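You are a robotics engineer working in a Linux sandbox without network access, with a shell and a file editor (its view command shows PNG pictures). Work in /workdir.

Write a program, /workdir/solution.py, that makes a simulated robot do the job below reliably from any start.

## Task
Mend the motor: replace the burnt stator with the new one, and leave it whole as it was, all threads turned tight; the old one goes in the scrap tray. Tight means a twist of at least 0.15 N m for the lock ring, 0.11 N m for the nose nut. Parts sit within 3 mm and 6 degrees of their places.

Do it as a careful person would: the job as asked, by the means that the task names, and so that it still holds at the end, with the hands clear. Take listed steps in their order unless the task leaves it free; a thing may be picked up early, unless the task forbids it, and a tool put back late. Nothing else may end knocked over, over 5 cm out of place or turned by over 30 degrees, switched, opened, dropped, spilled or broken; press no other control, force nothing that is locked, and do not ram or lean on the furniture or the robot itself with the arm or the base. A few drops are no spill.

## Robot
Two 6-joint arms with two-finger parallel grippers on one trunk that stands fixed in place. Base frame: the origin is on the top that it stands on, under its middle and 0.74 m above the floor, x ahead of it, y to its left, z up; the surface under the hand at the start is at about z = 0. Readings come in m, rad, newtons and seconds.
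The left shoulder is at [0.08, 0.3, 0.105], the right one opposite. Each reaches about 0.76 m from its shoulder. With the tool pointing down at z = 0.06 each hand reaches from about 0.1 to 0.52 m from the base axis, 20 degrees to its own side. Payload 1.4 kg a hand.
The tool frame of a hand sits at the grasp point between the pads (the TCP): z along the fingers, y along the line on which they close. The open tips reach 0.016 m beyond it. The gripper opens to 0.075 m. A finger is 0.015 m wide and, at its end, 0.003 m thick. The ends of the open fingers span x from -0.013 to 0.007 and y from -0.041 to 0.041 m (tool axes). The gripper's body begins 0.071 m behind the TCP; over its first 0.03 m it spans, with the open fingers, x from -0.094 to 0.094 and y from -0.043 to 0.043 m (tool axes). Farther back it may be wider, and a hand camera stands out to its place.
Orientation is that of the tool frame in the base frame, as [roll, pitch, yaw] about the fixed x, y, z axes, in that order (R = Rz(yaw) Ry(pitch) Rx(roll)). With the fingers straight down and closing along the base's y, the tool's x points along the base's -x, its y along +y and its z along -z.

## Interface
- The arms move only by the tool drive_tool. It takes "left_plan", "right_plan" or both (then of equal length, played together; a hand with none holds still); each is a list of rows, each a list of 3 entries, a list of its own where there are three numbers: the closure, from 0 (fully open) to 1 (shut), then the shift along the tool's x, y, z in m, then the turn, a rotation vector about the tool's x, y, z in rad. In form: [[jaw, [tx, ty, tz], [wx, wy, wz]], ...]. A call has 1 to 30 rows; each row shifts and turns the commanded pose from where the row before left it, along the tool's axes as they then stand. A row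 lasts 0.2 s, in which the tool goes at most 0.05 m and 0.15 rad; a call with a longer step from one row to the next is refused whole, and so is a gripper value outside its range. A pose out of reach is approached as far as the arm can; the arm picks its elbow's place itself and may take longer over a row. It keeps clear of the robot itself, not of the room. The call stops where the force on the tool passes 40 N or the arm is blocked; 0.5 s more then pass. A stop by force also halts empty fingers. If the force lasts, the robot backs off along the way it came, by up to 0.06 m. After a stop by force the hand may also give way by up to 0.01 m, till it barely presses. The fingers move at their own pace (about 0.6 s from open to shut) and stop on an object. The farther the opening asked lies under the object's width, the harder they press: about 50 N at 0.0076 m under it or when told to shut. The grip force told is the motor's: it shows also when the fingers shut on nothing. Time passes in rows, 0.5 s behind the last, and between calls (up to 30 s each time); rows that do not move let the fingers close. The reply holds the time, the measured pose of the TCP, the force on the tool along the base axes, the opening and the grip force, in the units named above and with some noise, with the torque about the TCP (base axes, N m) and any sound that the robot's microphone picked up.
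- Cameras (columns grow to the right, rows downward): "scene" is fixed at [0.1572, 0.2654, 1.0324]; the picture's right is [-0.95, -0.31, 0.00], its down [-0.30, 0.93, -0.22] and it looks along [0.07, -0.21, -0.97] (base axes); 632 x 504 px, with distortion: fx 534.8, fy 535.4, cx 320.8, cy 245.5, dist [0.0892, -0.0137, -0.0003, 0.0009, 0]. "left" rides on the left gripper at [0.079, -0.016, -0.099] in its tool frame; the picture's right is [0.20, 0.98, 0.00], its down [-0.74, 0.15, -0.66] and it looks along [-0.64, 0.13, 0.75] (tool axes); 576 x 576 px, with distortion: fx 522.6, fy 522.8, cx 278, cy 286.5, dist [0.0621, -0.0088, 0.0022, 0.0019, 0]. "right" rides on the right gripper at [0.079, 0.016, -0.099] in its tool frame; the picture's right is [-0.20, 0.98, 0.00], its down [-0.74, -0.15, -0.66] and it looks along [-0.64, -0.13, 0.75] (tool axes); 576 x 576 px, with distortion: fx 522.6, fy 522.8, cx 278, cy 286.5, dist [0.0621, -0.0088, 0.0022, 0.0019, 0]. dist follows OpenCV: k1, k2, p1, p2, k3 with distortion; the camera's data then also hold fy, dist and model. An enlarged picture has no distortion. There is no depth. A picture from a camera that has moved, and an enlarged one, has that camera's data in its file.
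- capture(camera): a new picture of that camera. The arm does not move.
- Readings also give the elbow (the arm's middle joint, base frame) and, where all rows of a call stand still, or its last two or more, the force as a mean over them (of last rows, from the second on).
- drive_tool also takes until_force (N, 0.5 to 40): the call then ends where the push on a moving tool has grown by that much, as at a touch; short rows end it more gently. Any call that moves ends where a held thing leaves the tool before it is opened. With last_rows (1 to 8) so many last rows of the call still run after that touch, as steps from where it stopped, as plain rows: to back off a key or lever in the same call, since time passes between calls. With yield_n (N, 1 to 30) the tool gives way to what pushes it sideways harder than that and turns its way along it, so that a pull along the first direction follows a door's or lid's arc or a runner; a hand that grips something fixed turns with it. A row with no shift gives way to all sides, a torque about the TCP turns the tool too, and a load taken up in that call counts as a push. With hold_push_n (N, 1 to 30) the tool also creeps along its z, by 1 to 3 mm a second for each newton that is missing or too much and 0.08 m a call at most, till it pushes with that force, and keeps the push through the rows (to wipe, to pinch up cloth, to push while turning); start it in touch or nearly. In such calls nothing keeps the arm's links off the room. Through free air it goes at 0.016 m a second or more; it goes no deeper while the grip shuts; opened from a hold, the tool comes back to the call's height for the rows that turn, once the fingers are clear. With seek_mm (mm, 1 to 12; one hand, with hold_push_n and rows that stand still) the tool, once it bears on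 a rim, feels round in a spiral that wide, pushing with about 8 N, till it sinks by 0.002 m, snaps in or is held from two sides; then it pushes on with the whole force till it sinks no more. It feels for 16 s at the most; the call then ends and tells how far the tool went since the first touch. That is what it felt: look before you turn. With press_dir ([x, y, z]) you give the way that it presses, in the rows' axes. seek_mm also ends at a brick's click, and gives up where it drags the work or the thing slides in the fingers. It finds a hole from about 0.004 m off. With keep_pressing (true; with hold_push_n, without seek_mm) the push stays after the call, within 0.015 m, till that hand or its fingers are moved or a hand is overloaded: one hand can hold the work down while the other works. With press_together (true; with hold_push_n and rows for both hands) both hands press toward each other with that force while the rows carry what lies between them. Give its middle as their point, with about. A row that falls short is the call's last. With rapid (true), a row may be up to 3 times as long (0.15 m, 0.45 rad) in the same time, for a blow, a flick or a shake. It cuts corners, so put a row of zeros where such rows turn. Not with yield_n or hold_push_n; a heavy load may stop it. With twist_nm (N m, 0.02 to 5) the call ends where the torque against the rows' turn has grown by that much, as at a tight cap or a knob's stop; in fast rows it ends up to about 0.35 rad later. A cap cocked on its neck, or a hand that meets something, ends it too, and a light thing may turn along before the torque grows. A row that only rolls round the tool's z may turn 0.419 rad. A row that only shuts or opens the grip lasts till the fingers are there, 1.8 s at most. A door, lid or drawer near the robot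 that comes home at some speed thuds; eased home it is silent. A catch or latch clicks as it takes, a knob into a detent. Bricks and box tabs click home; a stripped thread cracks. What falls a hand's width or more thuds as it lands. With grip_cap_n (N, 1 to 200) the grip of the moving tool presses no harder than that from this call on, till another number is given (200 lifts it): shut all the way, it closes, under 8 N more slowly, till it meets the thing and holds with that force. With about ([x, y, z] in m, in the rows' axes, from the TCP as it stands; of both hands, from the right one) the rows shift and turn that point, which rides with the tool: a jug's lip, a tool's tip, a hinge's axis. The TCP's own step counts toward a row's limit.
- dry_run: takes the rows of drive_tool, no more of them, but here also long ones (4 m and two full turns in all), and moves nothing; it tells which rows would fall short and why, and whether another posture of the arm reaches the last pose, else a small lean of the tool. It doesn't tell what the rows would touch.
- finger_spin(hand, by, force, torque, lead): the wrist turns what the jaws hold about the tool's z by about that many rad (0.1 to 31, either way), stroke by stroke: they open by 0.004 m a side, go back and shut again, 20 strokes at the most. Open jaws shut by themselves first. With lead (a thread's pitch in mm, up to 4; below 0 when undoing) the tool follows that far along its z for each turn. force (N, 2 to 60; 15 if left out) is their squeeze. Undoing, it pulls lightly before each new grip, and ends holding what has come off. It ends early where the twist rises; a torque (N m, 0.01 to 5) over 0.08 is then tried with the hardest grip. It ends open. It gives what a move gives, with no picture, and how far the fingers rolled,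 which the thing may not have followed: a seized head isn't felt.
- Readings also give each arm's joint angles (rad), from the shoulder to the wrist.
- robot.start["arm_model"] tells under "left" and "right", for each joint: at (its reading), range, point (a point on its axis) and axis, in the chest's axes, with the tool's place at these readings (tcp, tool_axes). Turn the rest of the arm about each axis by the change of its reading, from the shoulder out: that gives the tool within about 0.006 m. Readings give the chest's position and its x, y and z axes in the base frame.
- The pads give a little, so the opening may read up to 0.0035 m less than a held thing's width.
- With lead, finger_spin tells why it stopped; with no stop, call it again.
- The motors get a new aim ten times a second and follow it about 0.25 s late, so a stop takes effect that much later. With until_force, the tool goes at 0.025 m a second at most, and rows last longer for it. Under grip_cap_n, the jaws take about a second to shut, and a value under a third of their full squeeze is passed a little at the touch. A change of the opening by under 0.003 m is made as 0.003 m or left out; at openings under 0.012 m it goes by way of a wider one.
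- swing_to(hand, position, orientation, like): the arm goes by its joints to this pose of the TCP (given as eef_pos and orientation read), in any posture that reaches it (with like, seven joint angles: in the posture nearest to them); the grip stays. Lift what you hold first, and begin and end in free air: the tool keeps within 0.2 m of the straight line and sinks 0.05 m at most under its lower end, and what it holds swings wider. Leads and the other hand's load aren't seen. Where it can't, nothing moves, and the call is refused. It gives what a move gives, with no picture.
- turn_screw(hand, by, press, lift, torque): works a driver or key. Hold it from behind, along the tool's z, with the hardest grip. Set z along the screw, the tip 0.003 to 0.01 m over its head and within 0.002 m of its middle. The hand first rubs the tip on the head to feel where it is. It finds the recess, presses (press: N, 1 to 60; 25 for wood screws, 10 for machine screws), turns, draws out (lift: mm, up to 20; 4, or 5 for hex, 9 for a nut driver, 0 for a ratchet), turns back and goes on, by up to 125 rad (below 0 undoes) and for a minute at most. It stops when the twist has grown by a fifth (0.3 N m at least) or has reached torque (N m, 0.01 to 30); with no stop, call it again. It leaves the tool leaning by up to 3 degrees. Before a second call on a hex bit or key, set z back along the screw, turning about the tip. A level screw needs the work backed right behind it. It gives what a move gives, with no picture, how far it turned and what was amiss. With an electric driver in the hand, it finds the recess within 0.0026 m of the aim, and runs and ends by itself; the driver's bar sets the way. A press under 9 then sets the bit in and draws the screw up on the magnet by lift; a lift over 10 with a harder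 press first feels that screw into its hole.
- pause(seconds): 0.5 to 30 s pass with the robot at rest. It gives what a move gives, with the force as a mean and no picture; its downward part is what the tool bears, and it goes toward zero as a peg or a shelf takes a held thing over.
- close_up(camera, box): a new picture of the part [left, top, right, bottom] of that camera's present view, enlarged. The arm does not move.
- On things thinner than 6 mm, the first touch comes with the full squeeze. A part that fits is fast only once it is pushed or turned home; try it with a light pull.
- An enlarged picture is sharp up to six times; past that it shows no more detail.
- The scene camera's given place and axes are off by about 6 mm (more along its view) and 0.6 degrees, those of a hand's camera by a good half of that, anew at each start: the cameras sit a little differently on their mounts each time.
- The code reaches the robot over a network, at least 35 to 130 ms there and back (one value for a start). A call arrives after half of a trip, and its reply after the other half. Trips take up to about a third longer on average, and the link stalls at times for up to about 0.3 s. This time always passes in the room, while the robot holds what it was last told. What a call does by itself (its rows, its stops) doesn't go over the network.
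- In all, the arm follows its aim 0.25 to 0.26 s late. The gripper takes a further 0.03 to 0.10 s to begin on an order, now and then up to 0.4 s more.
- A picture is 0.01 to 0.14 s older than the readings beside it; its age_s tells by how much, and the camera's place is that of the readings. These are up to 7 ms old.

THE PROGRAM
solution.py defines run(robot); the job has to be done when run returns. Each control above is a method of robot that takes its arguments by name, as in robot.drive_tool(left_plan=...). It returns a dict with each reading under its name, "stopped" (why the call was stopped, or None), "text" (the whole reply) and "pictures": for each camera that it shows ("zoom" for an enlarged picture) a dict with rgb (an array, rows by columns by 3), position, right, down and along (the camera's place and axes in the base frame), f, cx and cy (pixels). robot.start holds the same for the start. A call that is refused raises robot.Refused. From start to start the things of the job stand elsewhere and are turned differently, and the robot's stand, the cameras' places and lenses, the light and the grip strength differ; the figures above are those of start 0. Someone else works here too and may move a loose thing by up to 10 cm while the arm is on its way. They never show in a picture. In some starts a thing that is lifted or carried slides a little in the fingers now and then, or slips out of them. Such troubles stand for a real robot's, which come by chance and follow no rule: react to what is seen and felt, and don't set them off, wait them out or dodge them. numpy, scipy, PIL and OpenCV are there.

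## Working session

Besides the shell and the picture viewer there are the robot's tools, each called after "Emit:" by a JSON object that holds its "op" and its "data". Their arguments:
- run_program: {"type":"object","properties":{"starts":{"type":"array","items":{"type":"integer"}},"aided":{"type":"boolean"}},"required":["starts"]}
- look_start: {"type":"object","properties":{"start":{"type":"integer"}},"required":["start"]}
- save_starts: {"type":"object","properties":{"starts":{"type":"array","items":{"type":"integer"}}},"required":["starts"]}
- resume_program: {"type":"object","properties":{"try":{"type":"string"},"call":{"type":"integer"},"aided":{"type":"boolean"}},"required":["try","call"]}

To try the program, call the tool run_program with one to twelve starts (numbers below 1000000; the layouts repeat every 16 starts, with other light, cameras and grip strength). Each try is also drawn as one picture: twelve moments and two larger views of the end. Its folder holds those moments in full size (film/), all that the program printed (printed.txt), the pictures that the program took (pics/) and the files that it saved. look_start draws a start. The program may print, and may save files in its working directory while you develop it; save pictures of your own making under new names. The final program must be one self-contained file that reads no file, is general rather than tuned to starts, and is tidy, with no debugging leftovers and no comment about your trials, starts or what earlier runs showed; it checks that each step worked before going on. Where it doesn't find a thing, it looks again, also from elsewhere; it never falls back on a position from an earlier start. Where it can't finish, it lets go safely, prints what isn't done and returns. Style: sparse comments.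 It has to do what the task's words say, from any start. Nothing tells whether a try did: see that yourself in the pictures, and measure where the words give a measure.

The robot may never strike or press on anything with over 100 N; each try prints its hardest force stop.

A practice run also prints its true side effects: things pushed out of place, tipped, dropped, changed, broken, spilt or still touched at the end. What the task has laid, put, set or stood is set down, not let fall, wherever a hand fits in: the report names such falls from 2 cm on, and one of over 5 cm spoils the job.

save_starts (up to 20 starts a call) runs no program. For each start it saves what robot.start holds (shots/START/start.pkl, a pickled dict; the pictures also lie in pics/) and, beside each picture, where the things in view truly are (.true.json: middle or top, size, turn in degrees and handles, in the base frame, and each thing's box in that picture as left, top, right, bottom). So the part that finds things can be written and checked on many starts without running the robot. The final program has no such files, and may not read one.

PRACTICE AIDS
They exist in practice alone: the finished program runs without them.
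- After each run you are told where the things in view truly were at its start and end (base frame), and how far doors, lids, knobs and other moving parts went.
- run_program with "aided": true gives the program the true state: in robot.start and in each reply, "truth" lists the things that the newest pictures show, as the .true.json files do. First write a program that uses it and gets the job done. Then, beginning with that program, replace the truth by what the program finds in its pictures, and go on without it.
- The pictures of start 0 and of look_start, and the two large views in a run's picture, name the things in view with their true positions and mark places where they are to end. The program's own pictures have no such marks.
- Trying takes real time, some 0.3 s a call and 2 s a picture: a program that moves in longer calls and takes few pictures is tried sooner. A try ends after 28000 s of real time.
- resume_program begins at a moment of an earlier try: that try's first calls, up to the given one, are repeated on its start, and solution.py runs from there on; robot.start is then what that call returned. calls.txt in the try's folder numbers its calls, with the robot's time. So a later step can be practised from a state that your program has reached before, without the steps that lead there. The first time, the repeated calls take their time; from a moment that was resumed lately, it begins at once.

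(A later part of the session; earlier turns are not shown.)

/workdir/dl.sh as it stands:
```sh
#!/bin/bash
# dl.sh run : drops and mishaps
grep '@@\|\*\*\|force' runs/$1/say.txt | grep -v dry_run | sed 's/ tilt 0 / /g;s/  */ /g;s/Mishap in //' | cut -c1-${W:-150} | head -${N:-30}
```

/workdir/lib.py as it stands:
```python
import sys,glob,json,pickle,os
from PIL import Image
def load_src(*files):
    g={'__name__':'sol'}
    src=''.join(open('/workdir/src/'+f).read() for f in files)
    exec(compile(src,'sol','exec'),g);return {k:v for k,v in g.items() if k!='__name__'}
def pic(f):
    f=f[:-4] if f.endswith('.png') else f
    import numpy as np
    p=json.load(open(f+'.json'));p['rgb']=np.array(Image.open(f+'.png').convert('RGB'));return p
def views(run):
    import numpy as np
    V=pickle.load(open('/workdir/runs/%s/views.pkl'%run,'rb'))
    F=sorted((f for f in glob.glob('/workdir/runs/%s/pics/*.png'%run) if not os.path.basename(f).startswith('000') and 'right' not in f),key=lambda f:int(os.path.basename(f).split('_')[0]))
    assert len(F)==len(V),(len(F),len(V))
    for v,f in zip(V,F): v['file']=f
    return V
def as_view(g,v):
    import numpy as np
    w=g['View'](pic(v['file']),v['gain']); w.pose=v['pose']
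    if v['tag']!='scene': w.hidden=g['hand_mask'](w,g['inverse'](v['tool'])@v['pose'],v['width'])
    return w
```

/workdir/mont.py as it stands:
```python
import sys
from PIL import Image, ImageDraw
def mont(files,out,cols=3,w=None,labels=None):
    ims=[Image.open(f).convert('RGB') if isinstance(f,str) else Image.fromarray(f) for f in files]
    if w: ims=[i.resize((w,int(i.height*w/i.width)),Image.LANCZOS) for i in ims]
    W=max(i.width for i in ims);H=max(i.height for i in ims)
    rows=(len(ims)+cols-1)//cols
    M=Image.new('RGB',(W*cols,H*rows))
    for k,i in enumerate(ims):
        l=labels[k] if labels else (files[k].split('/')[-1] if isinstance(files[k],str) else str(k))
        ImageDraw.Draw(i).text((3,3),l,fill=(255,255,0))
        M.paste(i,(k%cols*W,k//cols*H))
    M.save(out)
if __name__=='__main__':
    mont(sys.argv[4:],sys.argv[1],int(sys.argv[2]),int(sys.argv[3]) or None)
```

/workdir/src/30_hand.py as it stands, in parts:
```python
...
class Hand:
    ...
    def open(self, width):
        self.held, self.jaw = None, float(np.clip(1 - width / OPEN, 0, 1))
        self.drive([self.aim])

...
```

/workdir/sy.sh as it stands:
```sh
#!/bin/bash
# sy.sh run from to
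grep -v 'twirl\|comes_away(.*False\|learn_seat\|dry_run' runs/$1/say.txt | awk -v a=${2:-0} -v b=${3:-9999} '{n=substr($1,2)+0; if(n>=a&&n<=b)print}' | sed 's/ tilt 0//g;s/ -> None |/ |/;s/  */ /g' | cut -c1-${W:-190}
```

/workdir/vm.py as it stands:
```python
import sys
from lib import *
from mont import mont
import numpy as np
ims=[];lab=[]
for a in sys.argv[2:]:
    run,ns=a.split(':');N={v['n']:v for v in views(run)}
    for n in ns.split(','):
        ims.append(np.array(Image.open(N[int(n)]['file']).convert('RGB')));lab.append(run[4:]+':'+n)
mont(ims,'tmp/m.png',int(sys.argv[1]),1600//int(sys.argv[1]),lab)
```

```bash
cd /workdir && cat src/dev_tail.py; for s in 66 67 68 70 76; do echo "== $s"; N=14 ./dl.sh 029_start$s; done
```

```text
import pickle as _pk, time as _tm, io as _io, base64 as _b64, zlib as _zl, sys as _sys
np.set_printoptions(linewidth=220, suppress=True, precision=1)
_LOG = []
_TXT = []
_CK = {}
_VIEWS = []
_P = []
_J = []
_RESUME = None
_KINDS = ('NUT', 'WASHER', 'PROPELLER', 'BELL', 'SPACER', 'RING', 'OLD', 'NEW', 'TRAY', 'BASE', 'PLUG', 'WIRES')
_DEPTH = [0]


def say(*a):
    _TXT.append('#%d t%d ' % ((_P[0].n, _P[0].clock) if _P else (0, 0)) + ' ' * _DEPTH[0] + ' '.join(('%.2f' % x) if isinstance(x, float) else str(x) for x in a))


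class _Pick(_pk.Pickler):
    def persistent_id(s, o):
        if isinstance(o, _Proxy): return 'robot'
        if isinstance(o, (Kind, Patch)): return next(k for k in _KINDS if globals()[k] is o)
        if isinstance(o, type) and o.__module__ == _Proxy.__module__ and globals().get(o.__name__) is o: return o.__name__


class _Unpick(_pk.Unpickler):
    def persistent_load(s, k):
        return _P[0] if k == 'robot' else globals()[k]


def _dump(obj):
    b = _io.BytesIO(); _Pick(b, 4).dump(obj); return _zl.compress(b.getvalue())


def checkpoint(tag, obj):
    _CK[tag] = (_P[0].n, _dump((_P[0].n, _P[0].truth, obj)))


def truth(name):
    t = _P[0].truth.get('long propeller' if name == 'propeller' else name)
    return t and '{%s z%s yaw %s tilt %s n%d}' % (t['centre'][:2], t['foot_top_z'][0], t['yaw'], t['tilt'], t['n'])


class _Proxy:
    def __init__(s, robot):
        s._r = robot; s.start = robot.start; s.Refused = robot.Refused; s.n = 0; s.truth = {}; s.clock = 0
        s._keep('start', {}, robot.start)

    def _keep(s, name, kw, r):
        s.clock = r.get('clock', s.clock)
        for t in r.get('truth', []):
            if 'centre' in t: s.truth[t['name']] = dict(t, n=s.n)
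        _LOG.append((s.n, name, kw, {k: (v if k != 'pictures' else {c: {a: b for a, b in p.items() if a != 'rgb'} for c, p in v.items()}) for k, v in r.items()}))

    def __getattr__(s, name):
        f = getattr(s._r, name)

        def g(**kw):
            r = f(**kw); s.n += 1; s._keep(name, kw, r)
            extra = [l for l in r['text'].split('\n') if l and not l.startswith(('left_', 'right_', 'chest', 'clock', 'left joints', 'truth', 'stops so far', 'every row'))]
            if name not in ('capture', 'close_up') and (r.get('stopped') or extra):
                say('!!', name, str(extra)[:230])
            return r
        return g


def _short(x):
    if isinstance(x, Kind): return x.name.split()[-1]
    if isinstance(x, np.ndarray) and x.shape == (4, 4): return 'T%s tilt %.0f yaw %.0f' % (x[:3, 3] * 1e3, np.degrees(np.arccos(np.clip(x[2, 2], -1, 1))), bearing(x[:2, 0 if abs(x[2, 2]) > 0.9 else 2]) / DEG)
    if isinstance(x, np.ndarray) and x.shape == (2,): return str(x * 1e3)
    if isinstance(x, (bool, np.bool_)) or x is None: return str(x)
    if isinstance(x, (float, int, np.floating)): return '%.4g' % x
    if isinstance(x, (tuple, list)) and len(x) < 5: return '(' + ' '.join(_short(v) for v in x) + ')'
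    return '.'


def _state():
    h = _J[0].hand; s = h.stance(h.pose)
    t = '| tcp%s r%.2f l%.2f w%.1f' % (np.r_[s[:2] - h.motor[:2, 3], s[2]] * 1e3, s[3], -s[5], h.width * 1e3)
    if h.held: t += ' foot%s hold%s %.1f' % (((h.pose @ h.hold)[:3, 3] - h.motor[:3, 3]) * 1e3, h.hold[:3, 3] * 1e3, h.lean / DEG)
    return t + ' tw%.2f' % h.twist


def _trace(cls, name, enter=False, state=True, real=False):
    f = getattr(cls, name)

    def g(self, *a, **kw):
        head = name + '(' + ' '.join(_short(x) for x in a) + ')'
        if enter: say(head); _DEPTH[0] += 1
        try:
            r = f(self, *a, **kw)
        except (Mishap, Trouble) as e:
            if not getattr(e, 'told', 0): say('** %s in %s: %s' % (type(e).__name__, head, str(e)[:150]), _state()); e.told = 1
            raise
        finally:
            if enter: _DEPTH[0] -= 1
        if not enter: say(head, '->', _short(r), _state() if state else '', (truth(a[0].name) or '') if real and isinstance(a[0], Kind) else '')
        return r
    setattr(cls, name, g)


for _n in 'make_room survey take_off put_on recover search fetch pick park scrap offer unscrew screw_on retire'.split(): _trace(Job, _n, True)
for _n in 'twirl comes_away measure press tighten set_down'.split(): _trace(Job, _n)
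_trace(Job, 'study', state=False, real=True)
_trace(Hand, 'shut'); _trace(Hand, 'feel_round'); _trace(Hand, 'learn_seat', state=False)
_trace(Bench, 'still_bare', state=False); _trace(Bench, 'sight', state=False, real=True); _trace(Bench, 'level_on_shaft', state=False, real=True); _trace(Edges, 'sharpen', state=False)
_look, _learn, _persist, _scene = Hand.look, Hand.learn_plate, Job.persist, Job.scene


def _keepview(h, v, tag):
    v.rec = dict(n=_P[0].n, tag=tag, name=_J[0].todo[0][1].name if _J[0].todo else None, gain=v.gain, f=v.f, c=v.c, k=v.k, pose=v.pose, given=v.given, q=h.q, play=h.swivel - h.q[0], tool=h.pose, motor=h.motor, width=h.width, hold=h.hold if h.held else None, truth=dict(_P[0].truth))
    _VIEWS.append(v.rec); return v


def _learn2(h, v, *a, **kw):
    before = h.pose; ok = _learn(h, v, *a, **kw); d = gap(h.pose, before)
    v.rec.update(pose=v.pose, tool=h.pose, motor=h.motor)
    if not ok or kw or norm(d[:3]) > 1.2 * MM: say('plate', ok, d * ([1e3] * 3 + [57.3] * 3), h.state[h.MOTOR] * [1e3, 1e3, 57.3])
    return ok


def _persist2(job, step, kind):
    checkpoint(job.todo[0][0].split()[1] + '_' + kind.name.split()[-1], job)
    return _persist(job, step, kind)


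Hand.look = lambda h, box=None: _keepview(h, _look(h, box), _sys._getframe(1).f_code.co_name if not box else 'zoom_' + _sys._getframe(2).f_code.co_name)
_zoom = Hand.zoom


def _zoom2(h, view, kind, pose):
    v = _zoom(h, view, kind, pose); v.rec['part'] = pose; return v


Hand.zoom = _zoom2
Job.scene = lambda job: _keepview(job.hand, _scene(job), 'scene')
Hand.learn_plate, Job.persist = _learn2, _persist2
_init = Job.__init__
Job.__init__ = lambda job, robot: (_J.append(job), _init(job, robot))[1]
_run = run


def run(robot):
    p = _Proxy(robot); _P.append(p); t = _tm.time(); c = _tm.process_time()
    try:
        if _RESUME:
            p.n, p.truth, job = _Unpick(_io.BytesIO(_zl.decompress(_b64.b64decode(_RESUME)))).load()
            _J.append(job)
            if 'resume' in globals(): resume(p, job)
            else: job.mend(); job.retire()
        else:
            _run(p)
    except Exception:
        import traceback; say(traceback.format_exc()); print(traceback.format_exc()[-600:])
    finally:
        say('real', round(_tm.time() - t), 'cpu', round(_tm.process_time() - c), 'calls', p.n)
        if _J: checkpoint('end', _J[0])
        _pk.dump(_LOG, open('log.pkl', 'wb')); _pk.dump(_CK, open('ck.pkl', 'wb')); open('say.txt', 'w').write('\n'.join(_TXT) + '\n')
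        _pk.dump(_VIEWS, open('views.pkl', 'wb'))


_DROP = 0.0
_travel = Hand.travel
_dropped = set()


def _travel2(h, goal):
    job = _J[0]
    if not hasattr(h, 'rng'): h.rng = np.random.default_rng(int(abs(h.mount[0, 3] * 1e7 + _P[0].start['pictures']['left']['rgb'].sum() // 1000)) + 2)
    route = h.route(goal)
    if h.held and job.todo and len(route) > 5 and (job.todo[0][0], h.held.name) not in _dropped:
        _dropped.add((job.todo[0][0], h.held.name))
        if h.rng.random() < _DROP:
            h.move(*route[:h.rng.integers(1, len(route) + 1)])
            tilt = h.rng.choice([0, 0, 0, 0, 0, 0, 0.25, -0.25]) if h.pose[2, 3] > 0.125 and h.held is not PROPELLER else 0
            if tilt: h.move(h.pose @ frame(R=turn(Y * tilt)))
            say('@@ DROP', h.held.name, 'tilt', tilt, _state())
            h.jaw = 0.0
            h.drive([h.aim])
    return _travel(h, goal)


Hand.travel = _travel2


_TUMBLE = 0.0
_set_down, _put_on = Job.set_down, Job.put_on
_tumbled = set()


def _set_down2(job, kind, tool, width):
    h = job.hand
    if kind not in _tumbled and kind not in (PROPELLER, OLD):
        _tumbled.add(kind)
        if h.rng.random() < _TUMBLE:
            lean = h.rng.uniform(0.9, 1.15)
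            poses = [hand_down(tool[:2, 3], 0.075, h.azimuth(tool[:2, 3]) + r, s * lean) for r in h.rng.permutation([1.5, -1.5, 1, -1]) for s in h.rng.permutation([1, -1])]
            pose = job.choose(poses, OPEN, rise=0)
            if pose is not None:
                _travel(h, pose)
                say('@@ DROP', kind.name, 'lean', lean, _state())
                h.jaw = 0.0
                h.drive([h.aim])
    return _set_down(job, kind, tool, width)


def _put_on2(job, kind):
    if _TUMBLE and kind is RING and 'flip' not in _tumbled:
        _tumbled.add('flip')
        if job.hand.rng.random() < 0.4:
            say('@@ FLIP')
            job.bench.either_way.discard(RING); job.bench.places[RING] = upside_down(RING, job.bench.places[RING])
    return _put_on(job, kind)


Job.set_down, Job.put_on = _set_down2, _put_on2
== 66
#150 t223 @@ DROP propeller washer lean 1.07 | tcp[-40.7 110.7 77.3] r-1.00 l1.07 w22.4 foot[-31.6 98.8 67.7] hold[ 1.1 0. 17.8] -0.3 tw0.05
#151 t224 ** park(washer): the part slipped out of the fingers | tcp[-39.8 111. 76.3] r-1.00 l1.07 w74.8 tw0.05
#212 t304 @@ DROP rotor bell lean 1.04 | tcp[-140.1 -60.8 72.5] r1.01 l1.02 w53.0 foot[-119.5 -55.8 58.4] hold[ 1. 0. 25.4] -0.3 tw0.05
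#213 t305 ** park(bell): the part slipped out of the fingers | tcp[-139.7 -61.3 73.2] r1.00 l1.03 w75.1 tw-0.05
#255 t368 ** pick(bell .): the rotor bell is not where it was | tcp[-159.3 -38.7 47.4] r-1.51 l0.52 w74.1 tw-0.09
#273 t406 ** pick(bell .): the rotor bell is not where it was | tcp[-159.6 -35.7 48.1] r-1.33 l0.59 w74.1 tw-0.05
#291 t440 ** pick(bell .): the rotor bell is not where it was | tcp[-158.1 -39. 47.7] r-1.52 l0.52 w74.1 tw-0.08
#309 t477 ** pick(bell .): the rotor bell is not where it was | tcp[-158.9 -37.5 47.9] r-1.52 l0.52 w74.1 tw-0.05
#327 t514 ** pick(bell .): the rotor bell is not where it was | tcp[-159.1 -37.1 47.5] r-1.33 l0.59 w74.1 tw-0.03
#345 t548 ** pick(bell .): the rotor bell is not where it was | tcp[-159.8 -36.8 47.1] r-1.32 l0.59 w74.1 tw0.00
#363 t584 ** pick(bell .): the rotor bell is not where it was | tcp[-157.9 -39.7 48. ] r-1.51 l0.52 w74.1 tw-0.05
#381 t622 ** pick(bell .): the rotor bell is not where it was | tcp[-159.8 -39.1 46.9] r-1.51 l0.52 w74.1 tw-0.03
#399 t661 ** pick(bell .): the rotor bell is not where it was | tcp[-159.8 -35.8 46.8] r-1.33 l0.59 w74.1 tw-0.06
#417 t697 ** pick(bell .): the rotor bell is not where it was | tcp[-158.6 -38.7 48.1] r-1.52 l0.52 w74.1 tw-0.07
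== 67
#151 t223 @@ DROP propeller washer lean 1.10 | tcp[ 8. 150.3 76.4] r-1.01 l1.10 w23.7 foot[ 15.7 136.6 68. ] hold[ 0.3 0. 17.9] -0.1 tw-0.02
#152 t224 ** park(washer): the part slipped out of the fingers | tcp[ 7.1 150.1 75.3] r-1.01 l1.10 w74.6 tw0.00
#236 t319 @@ DROP brass spacer lean 1.01 | tcp[-72.1 283.6 75.7] r-1.01 l1.01 w14.7 foot[-58.8 278.7 66.6] hold[ 0.1 0. 16.8] -0.4 tw0.02
#237 t320 ** park(spacer): the part slipped out of the fingers | tcp[-72.1 282.4 74.7] r-1.00 l1.01 w74.9 tw0.03
#398 t445 ** Trouble in search(spacer [219.3 419.1]): the brass spacer cannot be found | tcp[-144.6 -4.5 149.5] r-1.50 l0.00 w35.8 tw-0.05
== 68
#134 t201 @@ DROP nose nut lean 1.11 | tcp[-77.1 64.1 76.7] r1.03 l1.10 w21.3 foot[-61.8 76.2 65.4] hold[ 1.2 0. 22.5] -0.1 tw0.04
#135 t202 ** park(nut): the part slipped out of the fingers | tcp[-77. 64.3 76.3] r1.02 l1.11 w75.0 tw0.01
#202 t321 ** park(nut): out of reach | tcp[-13. 178.2 130.4] r-1.64 l0.69 w21.1 foot[-11.2 172.2 109.8] hold[ 8.4 0. 19.8] 51.0 tw0.03
#208 t325 ** set_down(nut T[319.4 311.4 22.3] tilt 138 yaw -85 0.0436): out of reach | tcp[ -5.2 183.1 103.8] r-1.67 l0.73 w21.1 foot[ -4.8 176.1 83.4
#214 t328 ** set_down(nut T[319.4 311.4 22.3] tilt 138 yaw -85 0.0436): out of reach | tcp[ -8.6 179.5 108.9] r-1.66 l0.73 w21.1 foot[ -8. 172.6 88.5]
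#220 t332 ** set_down(nut T[319.4 311.4 22.3] tilt 138 yaw -85 0.0436): out of reach | tcp[ -8.1 180. 108.8] r-1.67 l0.73 w21.1 foot[ -7.4 173.1 88.4]
#226 t335 ** set_down(nut T[319.4 311.4 22.3] tilt 138 yaw -85 0.0436): out of reach | tcp[ -7.3 181.5 110.3] r-1.68 l0.72 w21.1 foot[ -6.5 174.8 89.9
#231 t338 ** set_down(nut T[299.6 294.4 22.3] tilt 138 yaw -89 0.0436): out of reach | tcp[-25.9 162.3 106. ] r-1.65 l0.72 w21.1 foot[-26.1 155.5 85.6
#373 t375 ** set_down(nut T[299.6 293.7 23.7] tilt 143 yaw -89 0.0436): out of reach | tcp[-26.2 161. 116.3] r-1.72 l0.65 w21.1 foot[-25.9 155.8 95.4]
#476 t402 ** park(nut): out of reach | tcp[-26. 161.2 117.6] r-1.72 l0.65 w21.1 foot[-25.7 156. 96.7] hold[ 8.4 0. 19.8] 51.0 tw-0.01
#579 t429 ** park(nut): out of reach | tcp[-26.2 161.5 118.9] r-1.72 l0.65 w21.1 foot[-25.7 156.4 98. ] hold[ 8.4 0. 19.8] 51.0 tw0.00
#584 t432 ** set_down(nut T[299.6 294.4 22.3] tilt 138 yaw -89 0.0436): out of reach | tcp[-24.1 162.2 107.5] r-1.66 l0.71 w21.1 foot[-24.1 155.7 87. 
#726 t471 ** set_down(nut T[299.6 293.7 23.7] tilt 143 yaw -89 0.0436): out of reach | tcp[-20.1 157.4 120.7] r-1.69 l0.66 w21.1 foot[-19.7 152. 99.9]
#868 t509 ** set_down(nut T[299.6 293.7 23.7] tilt 143 yaw -89 0.0436): out of reach | tcp[-23.9 156.4 121.1] r-1.68 l0.66 w21.1 foot[-23.6 151. 100.3
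== 70
#207 t294 @@ DROP brass spacer lean 0.93 | tcp[ 8.5 134.7 76.6] r1.49 l-0.94 w14.6 foot[ 7.6 120.1 67.5] hold[ 1.3 0. 17.2] -0.3 tw-0.01
#208 t295 ** park(spacer): the part slipped out of the fingers | tcp[ 8.8 134.7 76.2] r1.49 l-0.94 w74.8 tw0.04
#1818 t318 ** Trouble in park(spacer): there is no room for the brass spacer | tcp[-43.5 75.1 26.3] r-0.60 l0.60 w14.6 foot[-40.6 70.9 7.7] hold[ 6.2 
#3402 t318 ** Trouble in park(spacer): there is no room for the brass spacer | tcp[-43.5 75.1 26.3] r-0.60 l0.60 w14.6 foot[-40.6 70.9 7.7] hold[ 6.2 
#3404 t897 ** retire(): out of reach | tcp[-44.7 75.8 44. ] r-0.61 l0.59 w75.1 tw0.05
== 76
#189 t267 @@ DROP rotor bell lean 0.94 | tcp[-73.8 354.7 74.7] r-0.99 l0.93 w52.9 foot[-55.6 349.3 57.2] hold[ 2.7 0. 25.6] 4.4 tw0.01
#190 t268 ** park(bell): the part slipped out of the fingers | tcp[-73.6 354.9 73.9] r-1.00 l0.93 w75.0 tw0.02
#306 t430 ** offer(stator): the part slipped out of the fingers | tcp[ 27.4 -38.9 130.8] r0.00 l0.13 w0.0 tw0.00
#344 t463 @@ FLIP
#451 t575 ** fetch(ring): the lock ring cannot be stood upright | tcp[-40.4 177.4 49.7] r-1.41 l-0.50 w47.9 tw-0.05
#573 t709 ** fetch(ring): the lock ring cannot be stood upright | tcp[-38.5 175.2 52.3] r-1.41 l-0.50 w47.6 tw-0.02
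#694 t842 ** fetch(ring): the lock ring cannot be stood upright | tcp[-39. 174.9 51.1] r-1.40 l-0.51 w47.9 tw-0.07
#817 t976 ** fetch(ring): the lock ring cannot be stood upright | tcp[-39.5 175.7 54.8] r-1.41 l-0.50 w48.4 tw-0.05
#940 t1110 ** fetch(ring): the lock ring cannot be stood upright | tcp[-39.2 173.5 50.8] r-1.39 l-0.51 w47.6 tw-0.05
#1062 t1245 ** fetch(ring): the lock ring cannot be stood upright | tcp[-36.8 178. 54. ] r-1.41 l-0.50 w47.9 tw-0.02
#1183 t1377 ** fetch(ring): the lock ring cannot be stood upright | tcp[-38.4 175.6 52.6] r-1.40 l-0.50 w47.9 tw-0.03
#1308 t1513 ** fetch(ring): the lock ring cannot be stood upright | tcp[-37.3 176.6 51.7] r-1.41 l-0.50 w47.9 tw-0.10
#1432 t1645 ** fetch(ring): the lock ring cannot be stood upright | tcp[-39.1 177.3 51.4] r-1.41 l-0.50 w47.9 tw-0.07
#1554 t1778 ** fetch(ring): the lock ring cannot be stood upright | tcp[-38.6 175.6 53.5] r-1.41 l-0.50 w47.9 tw-0.08
```

```bash
cd /workdir && W=230 ./sy.sh 029_start66 212 275
```

```text
#212 t304 @@ DROP rotor bell lean 1.04 | tcp[-140.1 -60.8 72.5] r1.01 l1.02 w53.0 foot[-119.5 -55.8 58.4] hold[ 1. 0. 25.4] -0.3 tw0.05
#213 t305 ** Mishap in park(bell): the part slipped out of the fingers | tcp[-139.7 -61.3 73.2] r1.00 l1.03 w75.1 tw-0.05
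#213 t305 recover(bell)
#214 t305 search(bell [219.6 147.4])
#217 t309 sight(bell . [219.6 147.4] 0.12) -> T[153.1 126.7 34.8] tilt 180 yaw 180 {[0.157, 0.122] z0.0 yaw -43.0 tilt 180 n217}
#226 t322 study(bell . T[153.1 126.7 34.8] tilt 180 yaw 180) -> ((0.7369 0.7269 0.7142 0.652) T[156. 124.9 33.4] tilt 180 yaw -180) {[0.157, 0.122] z0.0 yaw -43.0 tilt 180 n226}
#226 t322 take_off(bell)
#226 t322 pick(bell .)
#232 t338 sight(bell . [156. 125.1] 0.02) -> T[165.7 119.2 36.1] tilt 179 yaw 180 {[0.157, 0.122] z0.0 yaw -43.0 tilt 180 n232}
#234 t341 sight(bell . [165.6 119.5] 0.02) -> T[160.8 122.6 39.1] tilt 178 yaw -180 {[0.157, 0.122] z0.0 yaw -43.0 tilt 180 n234}
#235 t341 sharpen(bell T[160.8 122.6 39.1] tilt 178 yaw -180 .) -> (0.3982 T[165.5 119.7 37.5] tilt 179 yaw -180) 
#240 t348 shut(bell T[165.5 119.7 37.5] tilt 179 yaw -180 35) | tcp[-201.7 -83.4 27.1] r0.58 l0.74 w53.0 foot[-193.2 -87.8 37.5] hold[-14. 0. -1.2] -136.1 tw0.01 
#241 t349 park(bell)
#244 t355 still_bare(. bell T[193.4 148.2 27.1] tilt 90 yaw 51) -> True 
#250 t362 sight(bell . [203.5 159.3] 0.02) -> T[183.6 146.8 25.7] tilt 89 yaw 50 {[0.195, 0.155] z-0.004 yaw 142.0 tilt 90 n250}
#250 t362 set_down(bell T[200.2 156.4 36.4] tilt 134 yaw 51 0.074) | tcp[-196.3 -97.2 89.7] r-1.15 l-0.77 w74.1 tw-0.03 
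#250 t362 pick(bell .)
#253 t367 sight(bell . [195. 160.7] 0.02) -> T[179.1 144.3 26.1] tilt 90 yaw 50 {[0.195, 0.155] z-0.004 yaw 142.0 tilt 90 n253}
#255 t368 sight(bell . [190.6 158.1] 0.02) -> None {[0.195, 0.155] z-0.004 yaw 142.0 tilt 90 n255}
#255 t368 ** Mishap in pick(bell .): the rotor bell is not where it was | tcp[-159.3 -38.7 47.4] r-1.51 l0.52 w74.1 tw-0.09
#255 t368 recover(bell)
#256 t372 search(bell [179.1 144.3])
#259 t376 sight(bell . [179.1 144.3] 0.12) -> T[182.6 145. 28.7] tilt 91 yaw 50 {[0.195, 0.155] z-0.004 yaw 142.0 tilt 90 n259}
#268 t387 study(bell . T[182.6 145. 28.7] tilt 91 yaw 50) -> ((0.7957 0.7146 0.6951 0.5743) T[181.8 145.8 24.9] tilt 90 yaw 50) {[0.195, 0.155] z-0.004 yaw 142.0 tilt 90 n268}
#268 t387 take_off(bell)
#268 t387 pick(bell .)
#271 t404 sight(bell . [193.3 159.7] 0.02) -> T[179.9 144.2 26.4] tilt 91 yaw 51 {[0.195, 0.155] z-0.004 yaw 142.0 tilt 90 n271}
#273 t406 sight(bell . [191.4 158.1] 0.02) -> None {[0.195, 0.155] z-0.004 yaw 142.0 tilt 90 n273}
#273 t406 ** Mishap in pick(bell .): the rotor bell is not where it was | tcp[-159.6 -35.7 48.1] r-1.33 l0.59 w74.1 tw-0.05
#273 t406 recover(bell)
#274 t407 search(bell [179.9 144.2])
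```

```bash
cd /workdir && W=230 ./sy.sh 029_start76 344 420
```

```text
#344 t463 level_on_shaft(stator .) -> 0.02047 {[0.36, 0.135] z0.022 yaw -47.0 n344}
#344 t463 @@ FLIP
#344 t463 put_on(ring)
#344 t463 fetch(ring)
#344 t463 pick(ring .)
#348 t470 sight(ring . [317.3 340.4] 0.02) -> T[319.9 342.2 6.5] tilt 179 yaw -60 {[0.314, 0.335] z0.0 yaw -92.0 n348}
#350 t472 sight(ring . [319.8 342.2] 0.02) -> T[319.3 341.4 6.4] tilt 179 yaw -60 {[0.314, 0.335] z0.0 yaw -92.0 n350}
#351 t472 sharpen(ring T[319.3 341.4 6.4] tilt 179 yaw -60 .) -> (0.8455 T[319.5 341.8 6.3] tilt 179 yaw -60) 
#356 t477 shut(ring T[319.5 341.8 6.3] tilt 179 yaw -60 35) | tcp[-46.2 199.1 15.3] r0.59 l0.68 w26.6 foot[-42. 203. 6.3] hold[ 1.1 0. 10.6] -141.3 tw-0.02 
#357 t478 park(ring)
#360 t484 still_bare(. ring T[318. 334.9 16.2] tilt 113 yaw 103) -> True 
#366 t489 sight(ring . [317.3 337.2] 0.02) -> T[310.4 351.5 1. ] yaw 0 {[0.305, 0.345] z0.0 yaw 153.0 n366}
#366 t489 set_down(ring T[319.3 329. 24.9] tilt 151 yaw 103 0.04794) | tcp[-40.2 175.1 52.2] r-1.40 l-0.50 w47.9 tw-0.06 
#366 t489 pick(ring .)
#369 t493 sight(ring . [310.4 351.4] 0.02) -> T[308.7 350.1 4.1] tilt 178 yaw -180 {[0.305, 0.345] z0.0 yaw 153.0 n369}
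#371 t494 sight(ring . [308.6 350.2] 0.02) -> T[309.4 350.4 4.7] tilt 178 yaw -180 {[0.305, 0.345] z0.0 yaw 153.0 n371}
#372 t494 sharpen(ring T[309.4 350.4 4.7] tilt 178 yaw -180 .) -> (0.867 T[310.1 349.8 4.5] tilt 179 yaw 180) 
#377 t500 shut(ring T[310.1 349.8 4.5] tilt 179 yaw 180 35) | tcp[-55.9 216. 14. ] r-0.80 l0.68 w25.8 foot[-50.2 212.3 4.5] hold[ 0.6 0. 11.7] -140.0 tw0.06 
#378 t501 park(ring)
#381 t505 still_bare(. ring T[318. 334.9 16.2] tilt 111 yaw 103) -> True 
#387 t510 sight(ring . [317.2 337.4] 0.02) -> T[312.9 352.3 0.2] yaw -0 {[0.308, 0.346] z0.0 yaw 115.0 n387}
#387 t510 set_down(ring T[319.3 328.9 26.1] tilt 151 yaw 103 0.04794) | tcp[-39.1 175.8 53.1] r-1.41 l-0.50 w47.9 tw-0.07 
#387 t510 pick(ring .)
#390 t514 sight(ring . [312.9 352.3] 0.02) -> T[310.4 350.8 4.5] tilt 178 yaw -180 {[0.308, 0.346] z0.0 yaw 115.0 n390}
#392 t516 sight(ring . [310.2 350.9] 0.02) -> T[312.9 350.3 3.9] tilt 179 yaw 180 {[0.308, 0.346] z0.0 yaw 115.0 n392}
#393 t516 sharpen(ring T[312.9 350.3 3.9] tilt 179 yaw 180 .) -> (0.8999 T[312.2 350.7 4.3] tilt 179 yaw 180) 
#398 t521 shut(ring T[312.2 350.7 4.3] tilt 179 yaw 180 35) | tcp[-53.6 215.8 13.2] r-0.80 l0.68 w25.8 foot[-48.5 212.5 4.3] hold[ 0.9 0. 10.7] -140.2 tw0.01 
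#399 t522 park(ring)
#402 t527 still_bare(. ring T[318. 334.9 16.2] tilt 112 yaw 103) -> True 
#408 t531 sight(ring . [317.1 337.3] 0.02) -> T[314.3 350.7 0.6] yaw -0 {[0.309, 0.344] z0.0 yaw 69.0 n408}
#408 t531 set_down(ring T[319.3 329.1 25.2] tilt 151 yaw 103 0.04794) | tcp[-38.2 175.6 53.5] r-1.41 l-0.50 w47.9 tw-0.10 
#408 t531 pick(ring .)
#411 t536 sight(ring . [314.3 350.7] 0.02) -> T[312.4 349.4 4.2] tilt 178 yaw -180 {[0.309, 0.344] z0.0 yaw 69.0 n411}
#413 t537 sight(ring . [312.3 349.5] 0.02) -> T[314.3 349. 4.3] tilt 179 yaw -180 {[0.309, 0.344] z0.0 yaw 69.0 n413}
#414 t537 sharpen(ring T[314.3 349. 4.3] tilt 179 yaw -180 .) -> (0.8595 T[313.8 349. 4.6] tilt 179 yaw 180) 
#419 t542 shut(ring T[313.8 349. 4.6] tilt 179 yaw 180 35) | tcp[-53.3 214.1 13.8] r-0.80 l0.67 w26.0 foot[-47.4 210.1 4.6] hold[ 0.2 0. 11.6] -140.4 tw0.01 
#420 t543 park(ring)
```

```bash
cd /workdir && W=230 ./sy.sh 029_start70 207 260 | head -30; grep dry_run runs/029_start70/say.txt | sed 's/^#[0-9]* t[0-9]* *//' | cut -c1-260 | sed 's/[0-9.]\+/N/g' | sort | uniq -c | sort -rn | head; grep dry_run runs/029_start70/say.txt | tail -2 | cut -c1-400;  grep '!!' runs/029_start70/say.txt | grep -v dry_run | tail -3
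```

```text
#207 t294 @@ DROP brass spacer lean 0.93 | tcp[ 8.5 134.7 76.6] r1.49 l-0.94 w14.6 foot[ 7.6 120.1 67.5] hold[ 1.3 0. 17.2] -0.3 tw-0.01
#208 t295 ** Mishap in park(spacer): the part slipped out of the fingers | tcp[ 8.8 134.7 76.2] r1.49 l-0.94 w74.8 tw0.04
#208 t295 recover(spacer)
#209 t297 search(spacer [262.4 302.4])
#212 t302 sight(spacer . [262.4 302.4] 0.12) -> None {[0.219, 0.238] z0.0 yaw -135.0 tilt 180 n211}
#216 t304 sight(spacer . [219.9 237.9] 0.12) -> T[215.8 237.6 -2. ] yaw -0 {[0.219, 0.238] z0.0 yaw -135.0 tilt 180 n216}
#217 t304 sharpen(spacer T[215.8 237.6 -2. ] yaw -0 .) -> (0.9796 T[215.5 237.7 -0.2] tilt 1 yaw 0) 
#217 t304 take_off(spacer)
#217 t304 pick(spacer .)
#225 t310 sight(spacer . [215.8 237.6] 0.02) -> T[214.2 236.5 -1.7] yaw -0 {[0.219, 0.238] z0.0 yaw -135.0 tilt 180 n225}
#227 t311 sight(spacer . [214.2 236.6] 0.02) -> T[215.5 235.2 -2.3] yaw 0 {[0.219, 0.238] z0.0 yaw -135.0 tilt 180 n227}
#228 t311 sharpen(spacer T[215.5 235.2 -2.3] yaw 0 .) -> (0.8604 T[213.3 237.8 -0.8] tilt 1 yaw 0) 
#233 t317 shut(spacer T[213.3 237.8 -0.8] tilt 1 yaw 0 35) | tcp[-42.8 74.7 17.8] r-0.60 l0.60 w14.6 foot[-39.9 70.4 -0.8] hold[ 6.2 0. 18.3] 35.5 tw0.05 
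#234 t318 park(spacer)
    774 !! dry_run ["left hand would fall short: row N, N, N, N, N (row N: the arm would meet the robot's body; short by N m and N rad; another posture of the arm reaches the last pose)"]
    496 !! dry_run ["left hand would fall short: row N, N, N, N, N, N, N, N, N, N, N, N, N, N, N, N, N (row N: the arm would meet the robot's body; short by N m and N rad; another posture of the arm reaches the last pose)"]
    332 !! dry_run ["left hand would fall short: row N, N, N, N, N, N, N, N, N, N, N, N, N, N, N, N, N, N, N, N, N, N, N (row N: the arm would meet the robot's body; short by N m and N rad; another posture of the arm reaches the 
    280 !! dry_run ["left hand would fall short: row N, N, N, N, N, N, N, N, N, N, N, N, N, N, N, N, N, N, N, N, N, N, N, N, N, N (row N: the arm would meet the robot's body; short by N m and N rad; another posture of the arm 
    194 !! dry_run ["left hand would fall short: row N, N, N, N, N, N (row N: the arm would meet the robot's body; short by N m and N rad; another posture of the arm reaches the last pose)"]
    160 !! dry_run ["left hand would fall short: row N, N, N, N, N, N, N, N, N, N, N, N, N, N, N, N, N, N, N, N (row N: the arm would meet the robot's body; short by N m and N rad; another posture of the arm reaches the last pose)"]
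    158 !! dry_run ["left hand would fall short: row N, N, N, N, N, N, N, N, N, N, N, N, N, N, N, N, N, N, N, N, N (row N: the arm would meet the robot's body; short by N m and N rad; another posture of the arm reaches the last pos
    132 !! dry_run ["left hand would fall short: row N, N, N, N, N, N, N, N, N, N, N, N, N, N, N, N, N, N, N, N, N, N, N, N, N, N, N (row N: the arm would meet the robot's body; short by N m and N rad; another posture of the 
     98 !! dry_run ["left hand would fall short: row N, N, N, N, N, N, N, N, N, N, N, N, N, N, N, N, N, N, N, N, N, N (row N: the arm would meet the robot's body; short by N m and N rad; another posture of the arm reaches the last
     84 !! dry_run ["left hand would fall short: row N, N, N, N, N, N, N, N, N, N, N, N, N, N, N, N, N, N (row N: the arm would meet the robot's body; short by N m and N rad; another posture of the arm reaches the last pose)"]
#3401 t318   !! dry_run ["left hand would fall short: row 1, 2, 3, 4, 5, 6, 7, 8, 9, 10, 11, 12, 13, 14, 15, 16, 17, 18, 19, 20, 21, 22, 23, 24 (row 1: the arm would meet the robot's body; short by 0.008 m and 0.0 rad; another posture of the arm reaches 
#3402 t318   !! dry_run ["left hand would fall short: row 1, 2, 3, 4, 5, 6, 7, 8, 9, 10, 11, 12, 13, 14, 15, 16, 17, 18, 19, 20, 21, 22, 23, 24 (row 1: the arm would meet the robot's body; short by 0.008 m and 0.0 rad; another posture of the arm reaches 
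#3404 t897  !! drive_tool ["left hand out of reach, approached as far as the arm can: row 1 (row 1: the arm would meet the robot's body; short by 0.009 m and 0.0 rad)"]
```

```bash
cd /workdir && awk '{n=substr($1,2)+0; if(n>=135&&n<=215)print}' runs/029_start68/say.txt | grep -v 'dry_run' | sed 's/ tilt 0//g;s/  */ /g' | cut -c1-260; grep dry_run runs/029_start68/say.txt | sed 's/^#[0-9]* t[0-9]* *//' | cut -c1-260 | sed 's/[0-9.]\+/N/g' | sort | uniq -c | sort -rn | head
```

```text
#135 t202 ** Mishap in park(nut): the part slipped out of the fingers | tcp[-77. 64.3 76.3] r1.02 l1.11 w75.0 tw0.01
#135 t202 recover(nut)
#136 t203 search(nut [247.5 233.8])
#139 t207 sight(nut . [247.5 233.8] 0.12) -> T[367.3 175.1 16.5] tilt 91 yaw -159 {[0.167, 0.138] z-0.003 yaw -73.0 tilt 90 n139}
#148 t228 study(nut . T[367.3 175.1 16.5] tilt 91 yaw -159) -> ((0.5435 0.1334 -0.00883 -0.1041) T[326.9 183.8 47.3] tilt 34 yaw 168) {[0.167, 0.138] z-0.003 yaw -73.0 tilt 90 n148}
#152 t252 sight(nut . [162.1 133.9] 0.12) -> T[154. 133.3 11. ] tilt 90 yaw 19 {[0.167, 0.138] z-0.003 yaw -73.0 tilt 90 n152}
#161 t264 study(nut . T[154. 133.3 11. ] tilt 90 yaw 19) -> ((0.8839 0.7981 0.7916 0.774) T[155.6 132.3 9.2] tilt 89 yaw 20) {[0.167, 0.138] z-0.003 yaw -73.0 tilt 90 n161}
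#161 t264 take_off(nut)
#161 t264 pick(nut .)
#164 t278 sight(nut . [167.2 136.5] 0.02) -> T[154.2 131.8 9.6] tilt 88 yaw 19 {[0.167, 0.138] z-0.003 yaw -73.0 tilt 90 n164}
#166 t279 sight(nut . [165.9 136. ] 0.02) -> T[153. 130.6 9.9] tilt 91 yaw 19 {[0.167, 0.138] z-0.003 yaw -73.0 tilt 90 n166}
#167 t279 sharpen(nut T[153. 130.6 9.9] tilt 91 yaw 19 .) -> (0.5721 T[153.6 131.5 11. ] tilt 91 yaw 18) 
#172 t285 shut(nut T[153.6 131.5 11. ] tilt 91 yaw 18 35) -> None | tcp[-159.4 -33.9 22.5] r-1.81 l0.08 w21.3 foot[-170.9 -37.8 11. ] hold[-11.3 0. 12.5] -86.2 tw0.00 
#173 t286 park(nut)
#176 t289 still_bare(. nut T[245.4 221.2 11.8] tilt 90 yaw 75) -> True 
#183 t295 sight(nut . [247.8 232.3] 0.02) -> T[244.7 220.3 8.8] tilt 90 yaw 75 {[0.25, 0.233] z-0.003 yaw -16.0 tilt 90 n183}
#183 t295 set_down(nut T[248.6 232.9 23.5] tilt 176 yaw 75 0.0436) -> None | tcp[-81.1 66.3 61.6] r-1.51 l0.06 w43.3 tw-0.01 
#183 t295 pick(nut .)
#188 t304 sight(nut . [247.8 232.2] 0.02) -> T[241.9 217.9 8.6] tilt 90 yaw 74 {[0.25, 0.233] z-0.003 yaw -16.0 tilt 90 n188}
#190 t305 sight(nut . [245.3 229.9] 0.02) -> T[242.7 219. 8.1] tilt 90 yaw 74 {[0.25, 0.233] z-0.003 yaw -16.0 tilt 90 n190}
#191 t305 sharpen(nut T[242.7 219. 8.1] tilt 90 yaw 74 .) -> (0.5974 T[242.7 219.3 9. ] tilt 90 yaw 74) 
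#196 t311 shut(nut T[242.7 219.3 9. ] tilt 90 yaw 74 35) -> None | tcp[-76.8 68.2 19.1] r1.67 l-0.68 w21.1 foot[-81. 49.7 9. ] hold[ 8.4 0. 19.8] 51.0 tw0.00 
#197 t312 park(nut)
#202 t321 !! drive_tool ['left hand out of reach, approached as far as the arm can: row 1 (row 1: joint 4 at its end (1 is at the shoulder); short by 0.003 m and 0.087 rad)']
#202 t321 ** Mishap in park(nut): out of reach | tcp[-13. 178.2 130.4] r-1.64 l0.69 w21.1 foot[-11.2 172.2 109.8] hold[ 8.4 0. 19.8] 51.0 tw0.03
#202 t321 take_off(nut)
#202 t321 park(nut)
#207 t323 still_bare(. nut T[319.9 304.5 1.9] tilt 9 yaw -175) -> True 
#208 t325 !! drive_tool ['left hand out of reach, approached as far as the arm can: row 2 (row 2: joint 4, 6 at its end (1 is at the shoulder); short by 0.028 m and 0.0 rad)']
#208 t325 ** Mishap in set_down(nut T[319.4 311.4 22.3] tilt 138 yaw -85 0.0436): out of reach | tcp[ -5.2 183.1 103.8] r-1.67 l0.73 w21.1 foot[ -4.8 176.1 83.4] hold[ 8.4 0. 19.8] 51.0 tw-0.01
#208 t325 take_off(nut)
#208 t325 park(nut)
#213 t327 still_bare(. nut T[319.9 304.5 1.9] tilt 9 yaw -175) -> True 
#214 t328 !! drive_tool ['left hand out of reach, approached as far as the arm can: row 2 (row 2: joint 4 at its end (1 is at the shoulder); short by 0.021 m and 0.0 rad)']
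#214 t328 ** Mishap in set_down(nut T[319.4 311.4 22.3] tilt 138 yaw -85 0.0436): out of reach | tcp[ -8.6 179.5 108.9] r-1.66 l0.73 w21.1 foot[ -8. 172.6 88.5] hold[ 8.4 0. 19.8] 51.0 tw-0.03
#214 t328 take_off(nut)
#214 t328 park(nut)
    102 !! dry_run ['left hand would fall short: row N, N, N, N (row N: joint N, N at its end (N is at the shoulder); short by N m and N rad; another posture of the arm reaches the last pose)']
     98 !! dry_run ['left hand would fall short: row N, N (row N: joint N, N at its end (N is at the shoulder); short by N m and N rad; another posture of the arm reaches the last pose)']
     75 !! dry_run ['left hand would fall short: row N, N, N (row N: joint N, N at its end (N is at the shoulder); short by N m and N rad; another posture of the arm reaches the last pose)']
     66 !! dry_run ['left hand would fall short: row N (row N: joint N at its end (N is at the shoulder); short by N m and N rad; another posture of the arm reaches the last pose)']
     48 !! dry_run ['left hand would fall short: row N, N, N, N, N (row N: joint N, N at its end (N is at the shoulder); short by N m and N rad; another posture of the arm reaches the last pose)']
     30 !! dry_run ['left hand would fall short: row N, N, N, N, N, N (row N: joint N, N at its end (N is at the shoulder); short by N m and N rad; another posture of the arm reaches the last pose)']
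     25 !! dry_run ['left hand would fall short: row N, N, N, N, N, N, N, N, N, N (row N: joint N, N at its end (N is at the shoulder); short by N m and N rad; another posture of the arm reaches the last pose)']
     23 !! dry_run ['left hand would fall short: row N, N, N, N, N, N, N, N (row N: joint N, N at its end (N is at the shoulder); short by N m and N rad; another posture of the arm reaches the last pose)']
     22 !! dry_run ['left hand would fall short: row N, N, N, N, N, N, N, N, N (row N: joint N, N at its end (N is at the shoulder); short by N m and N rad; another posture of the arm reaches the last pose)']
     22 !! dry_run ['left hand would fall short: row N, N, N (row N: joint N at its end (N is at the shoulder); short by N m and N rad; another posture of the arm reaches the last pose)']
```

```bash
cd /workdir && python3 vm.py 3 029_start66:253,255,273 && python3 - <<'E'
import pickle
L=pickle.load(open('runs/029_start70/log.pkl','rb'))
for n,name,kw,r in L:
    if n in (235,3404): print(n,name,{k:v for k,v in r.items() if 'short' in k or 'reach' in k or 'joint' in k})
E
```

```text
235 dry_run {'left hand would fall short': "row 1, 2, 3, 4, 5, 6, 7, 8, 9, 10, 11, 12, 13 (row 1: the arm would meet the robot's body; short by 0.008 m and 0.0 rad; another posture of the arm reaches the last pose)"}
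3404 drive_tool {'left_joint angles': [0.0, -0.719, 0.0, 2.639, 0.864, 1.058, -0.805], 'left hand out of reach, approached as far as the arm can': "row 1 (row 1: the arm would meet the robot's body; short by 0.009 m and 0.0 rad)", 'right_joint angles': [0.209, 0.443, 0.0, 1.292, 1.428, 1.567, 0.208], "left joints allow a turn about the tool's z of": [1.047, 0.0]}
```

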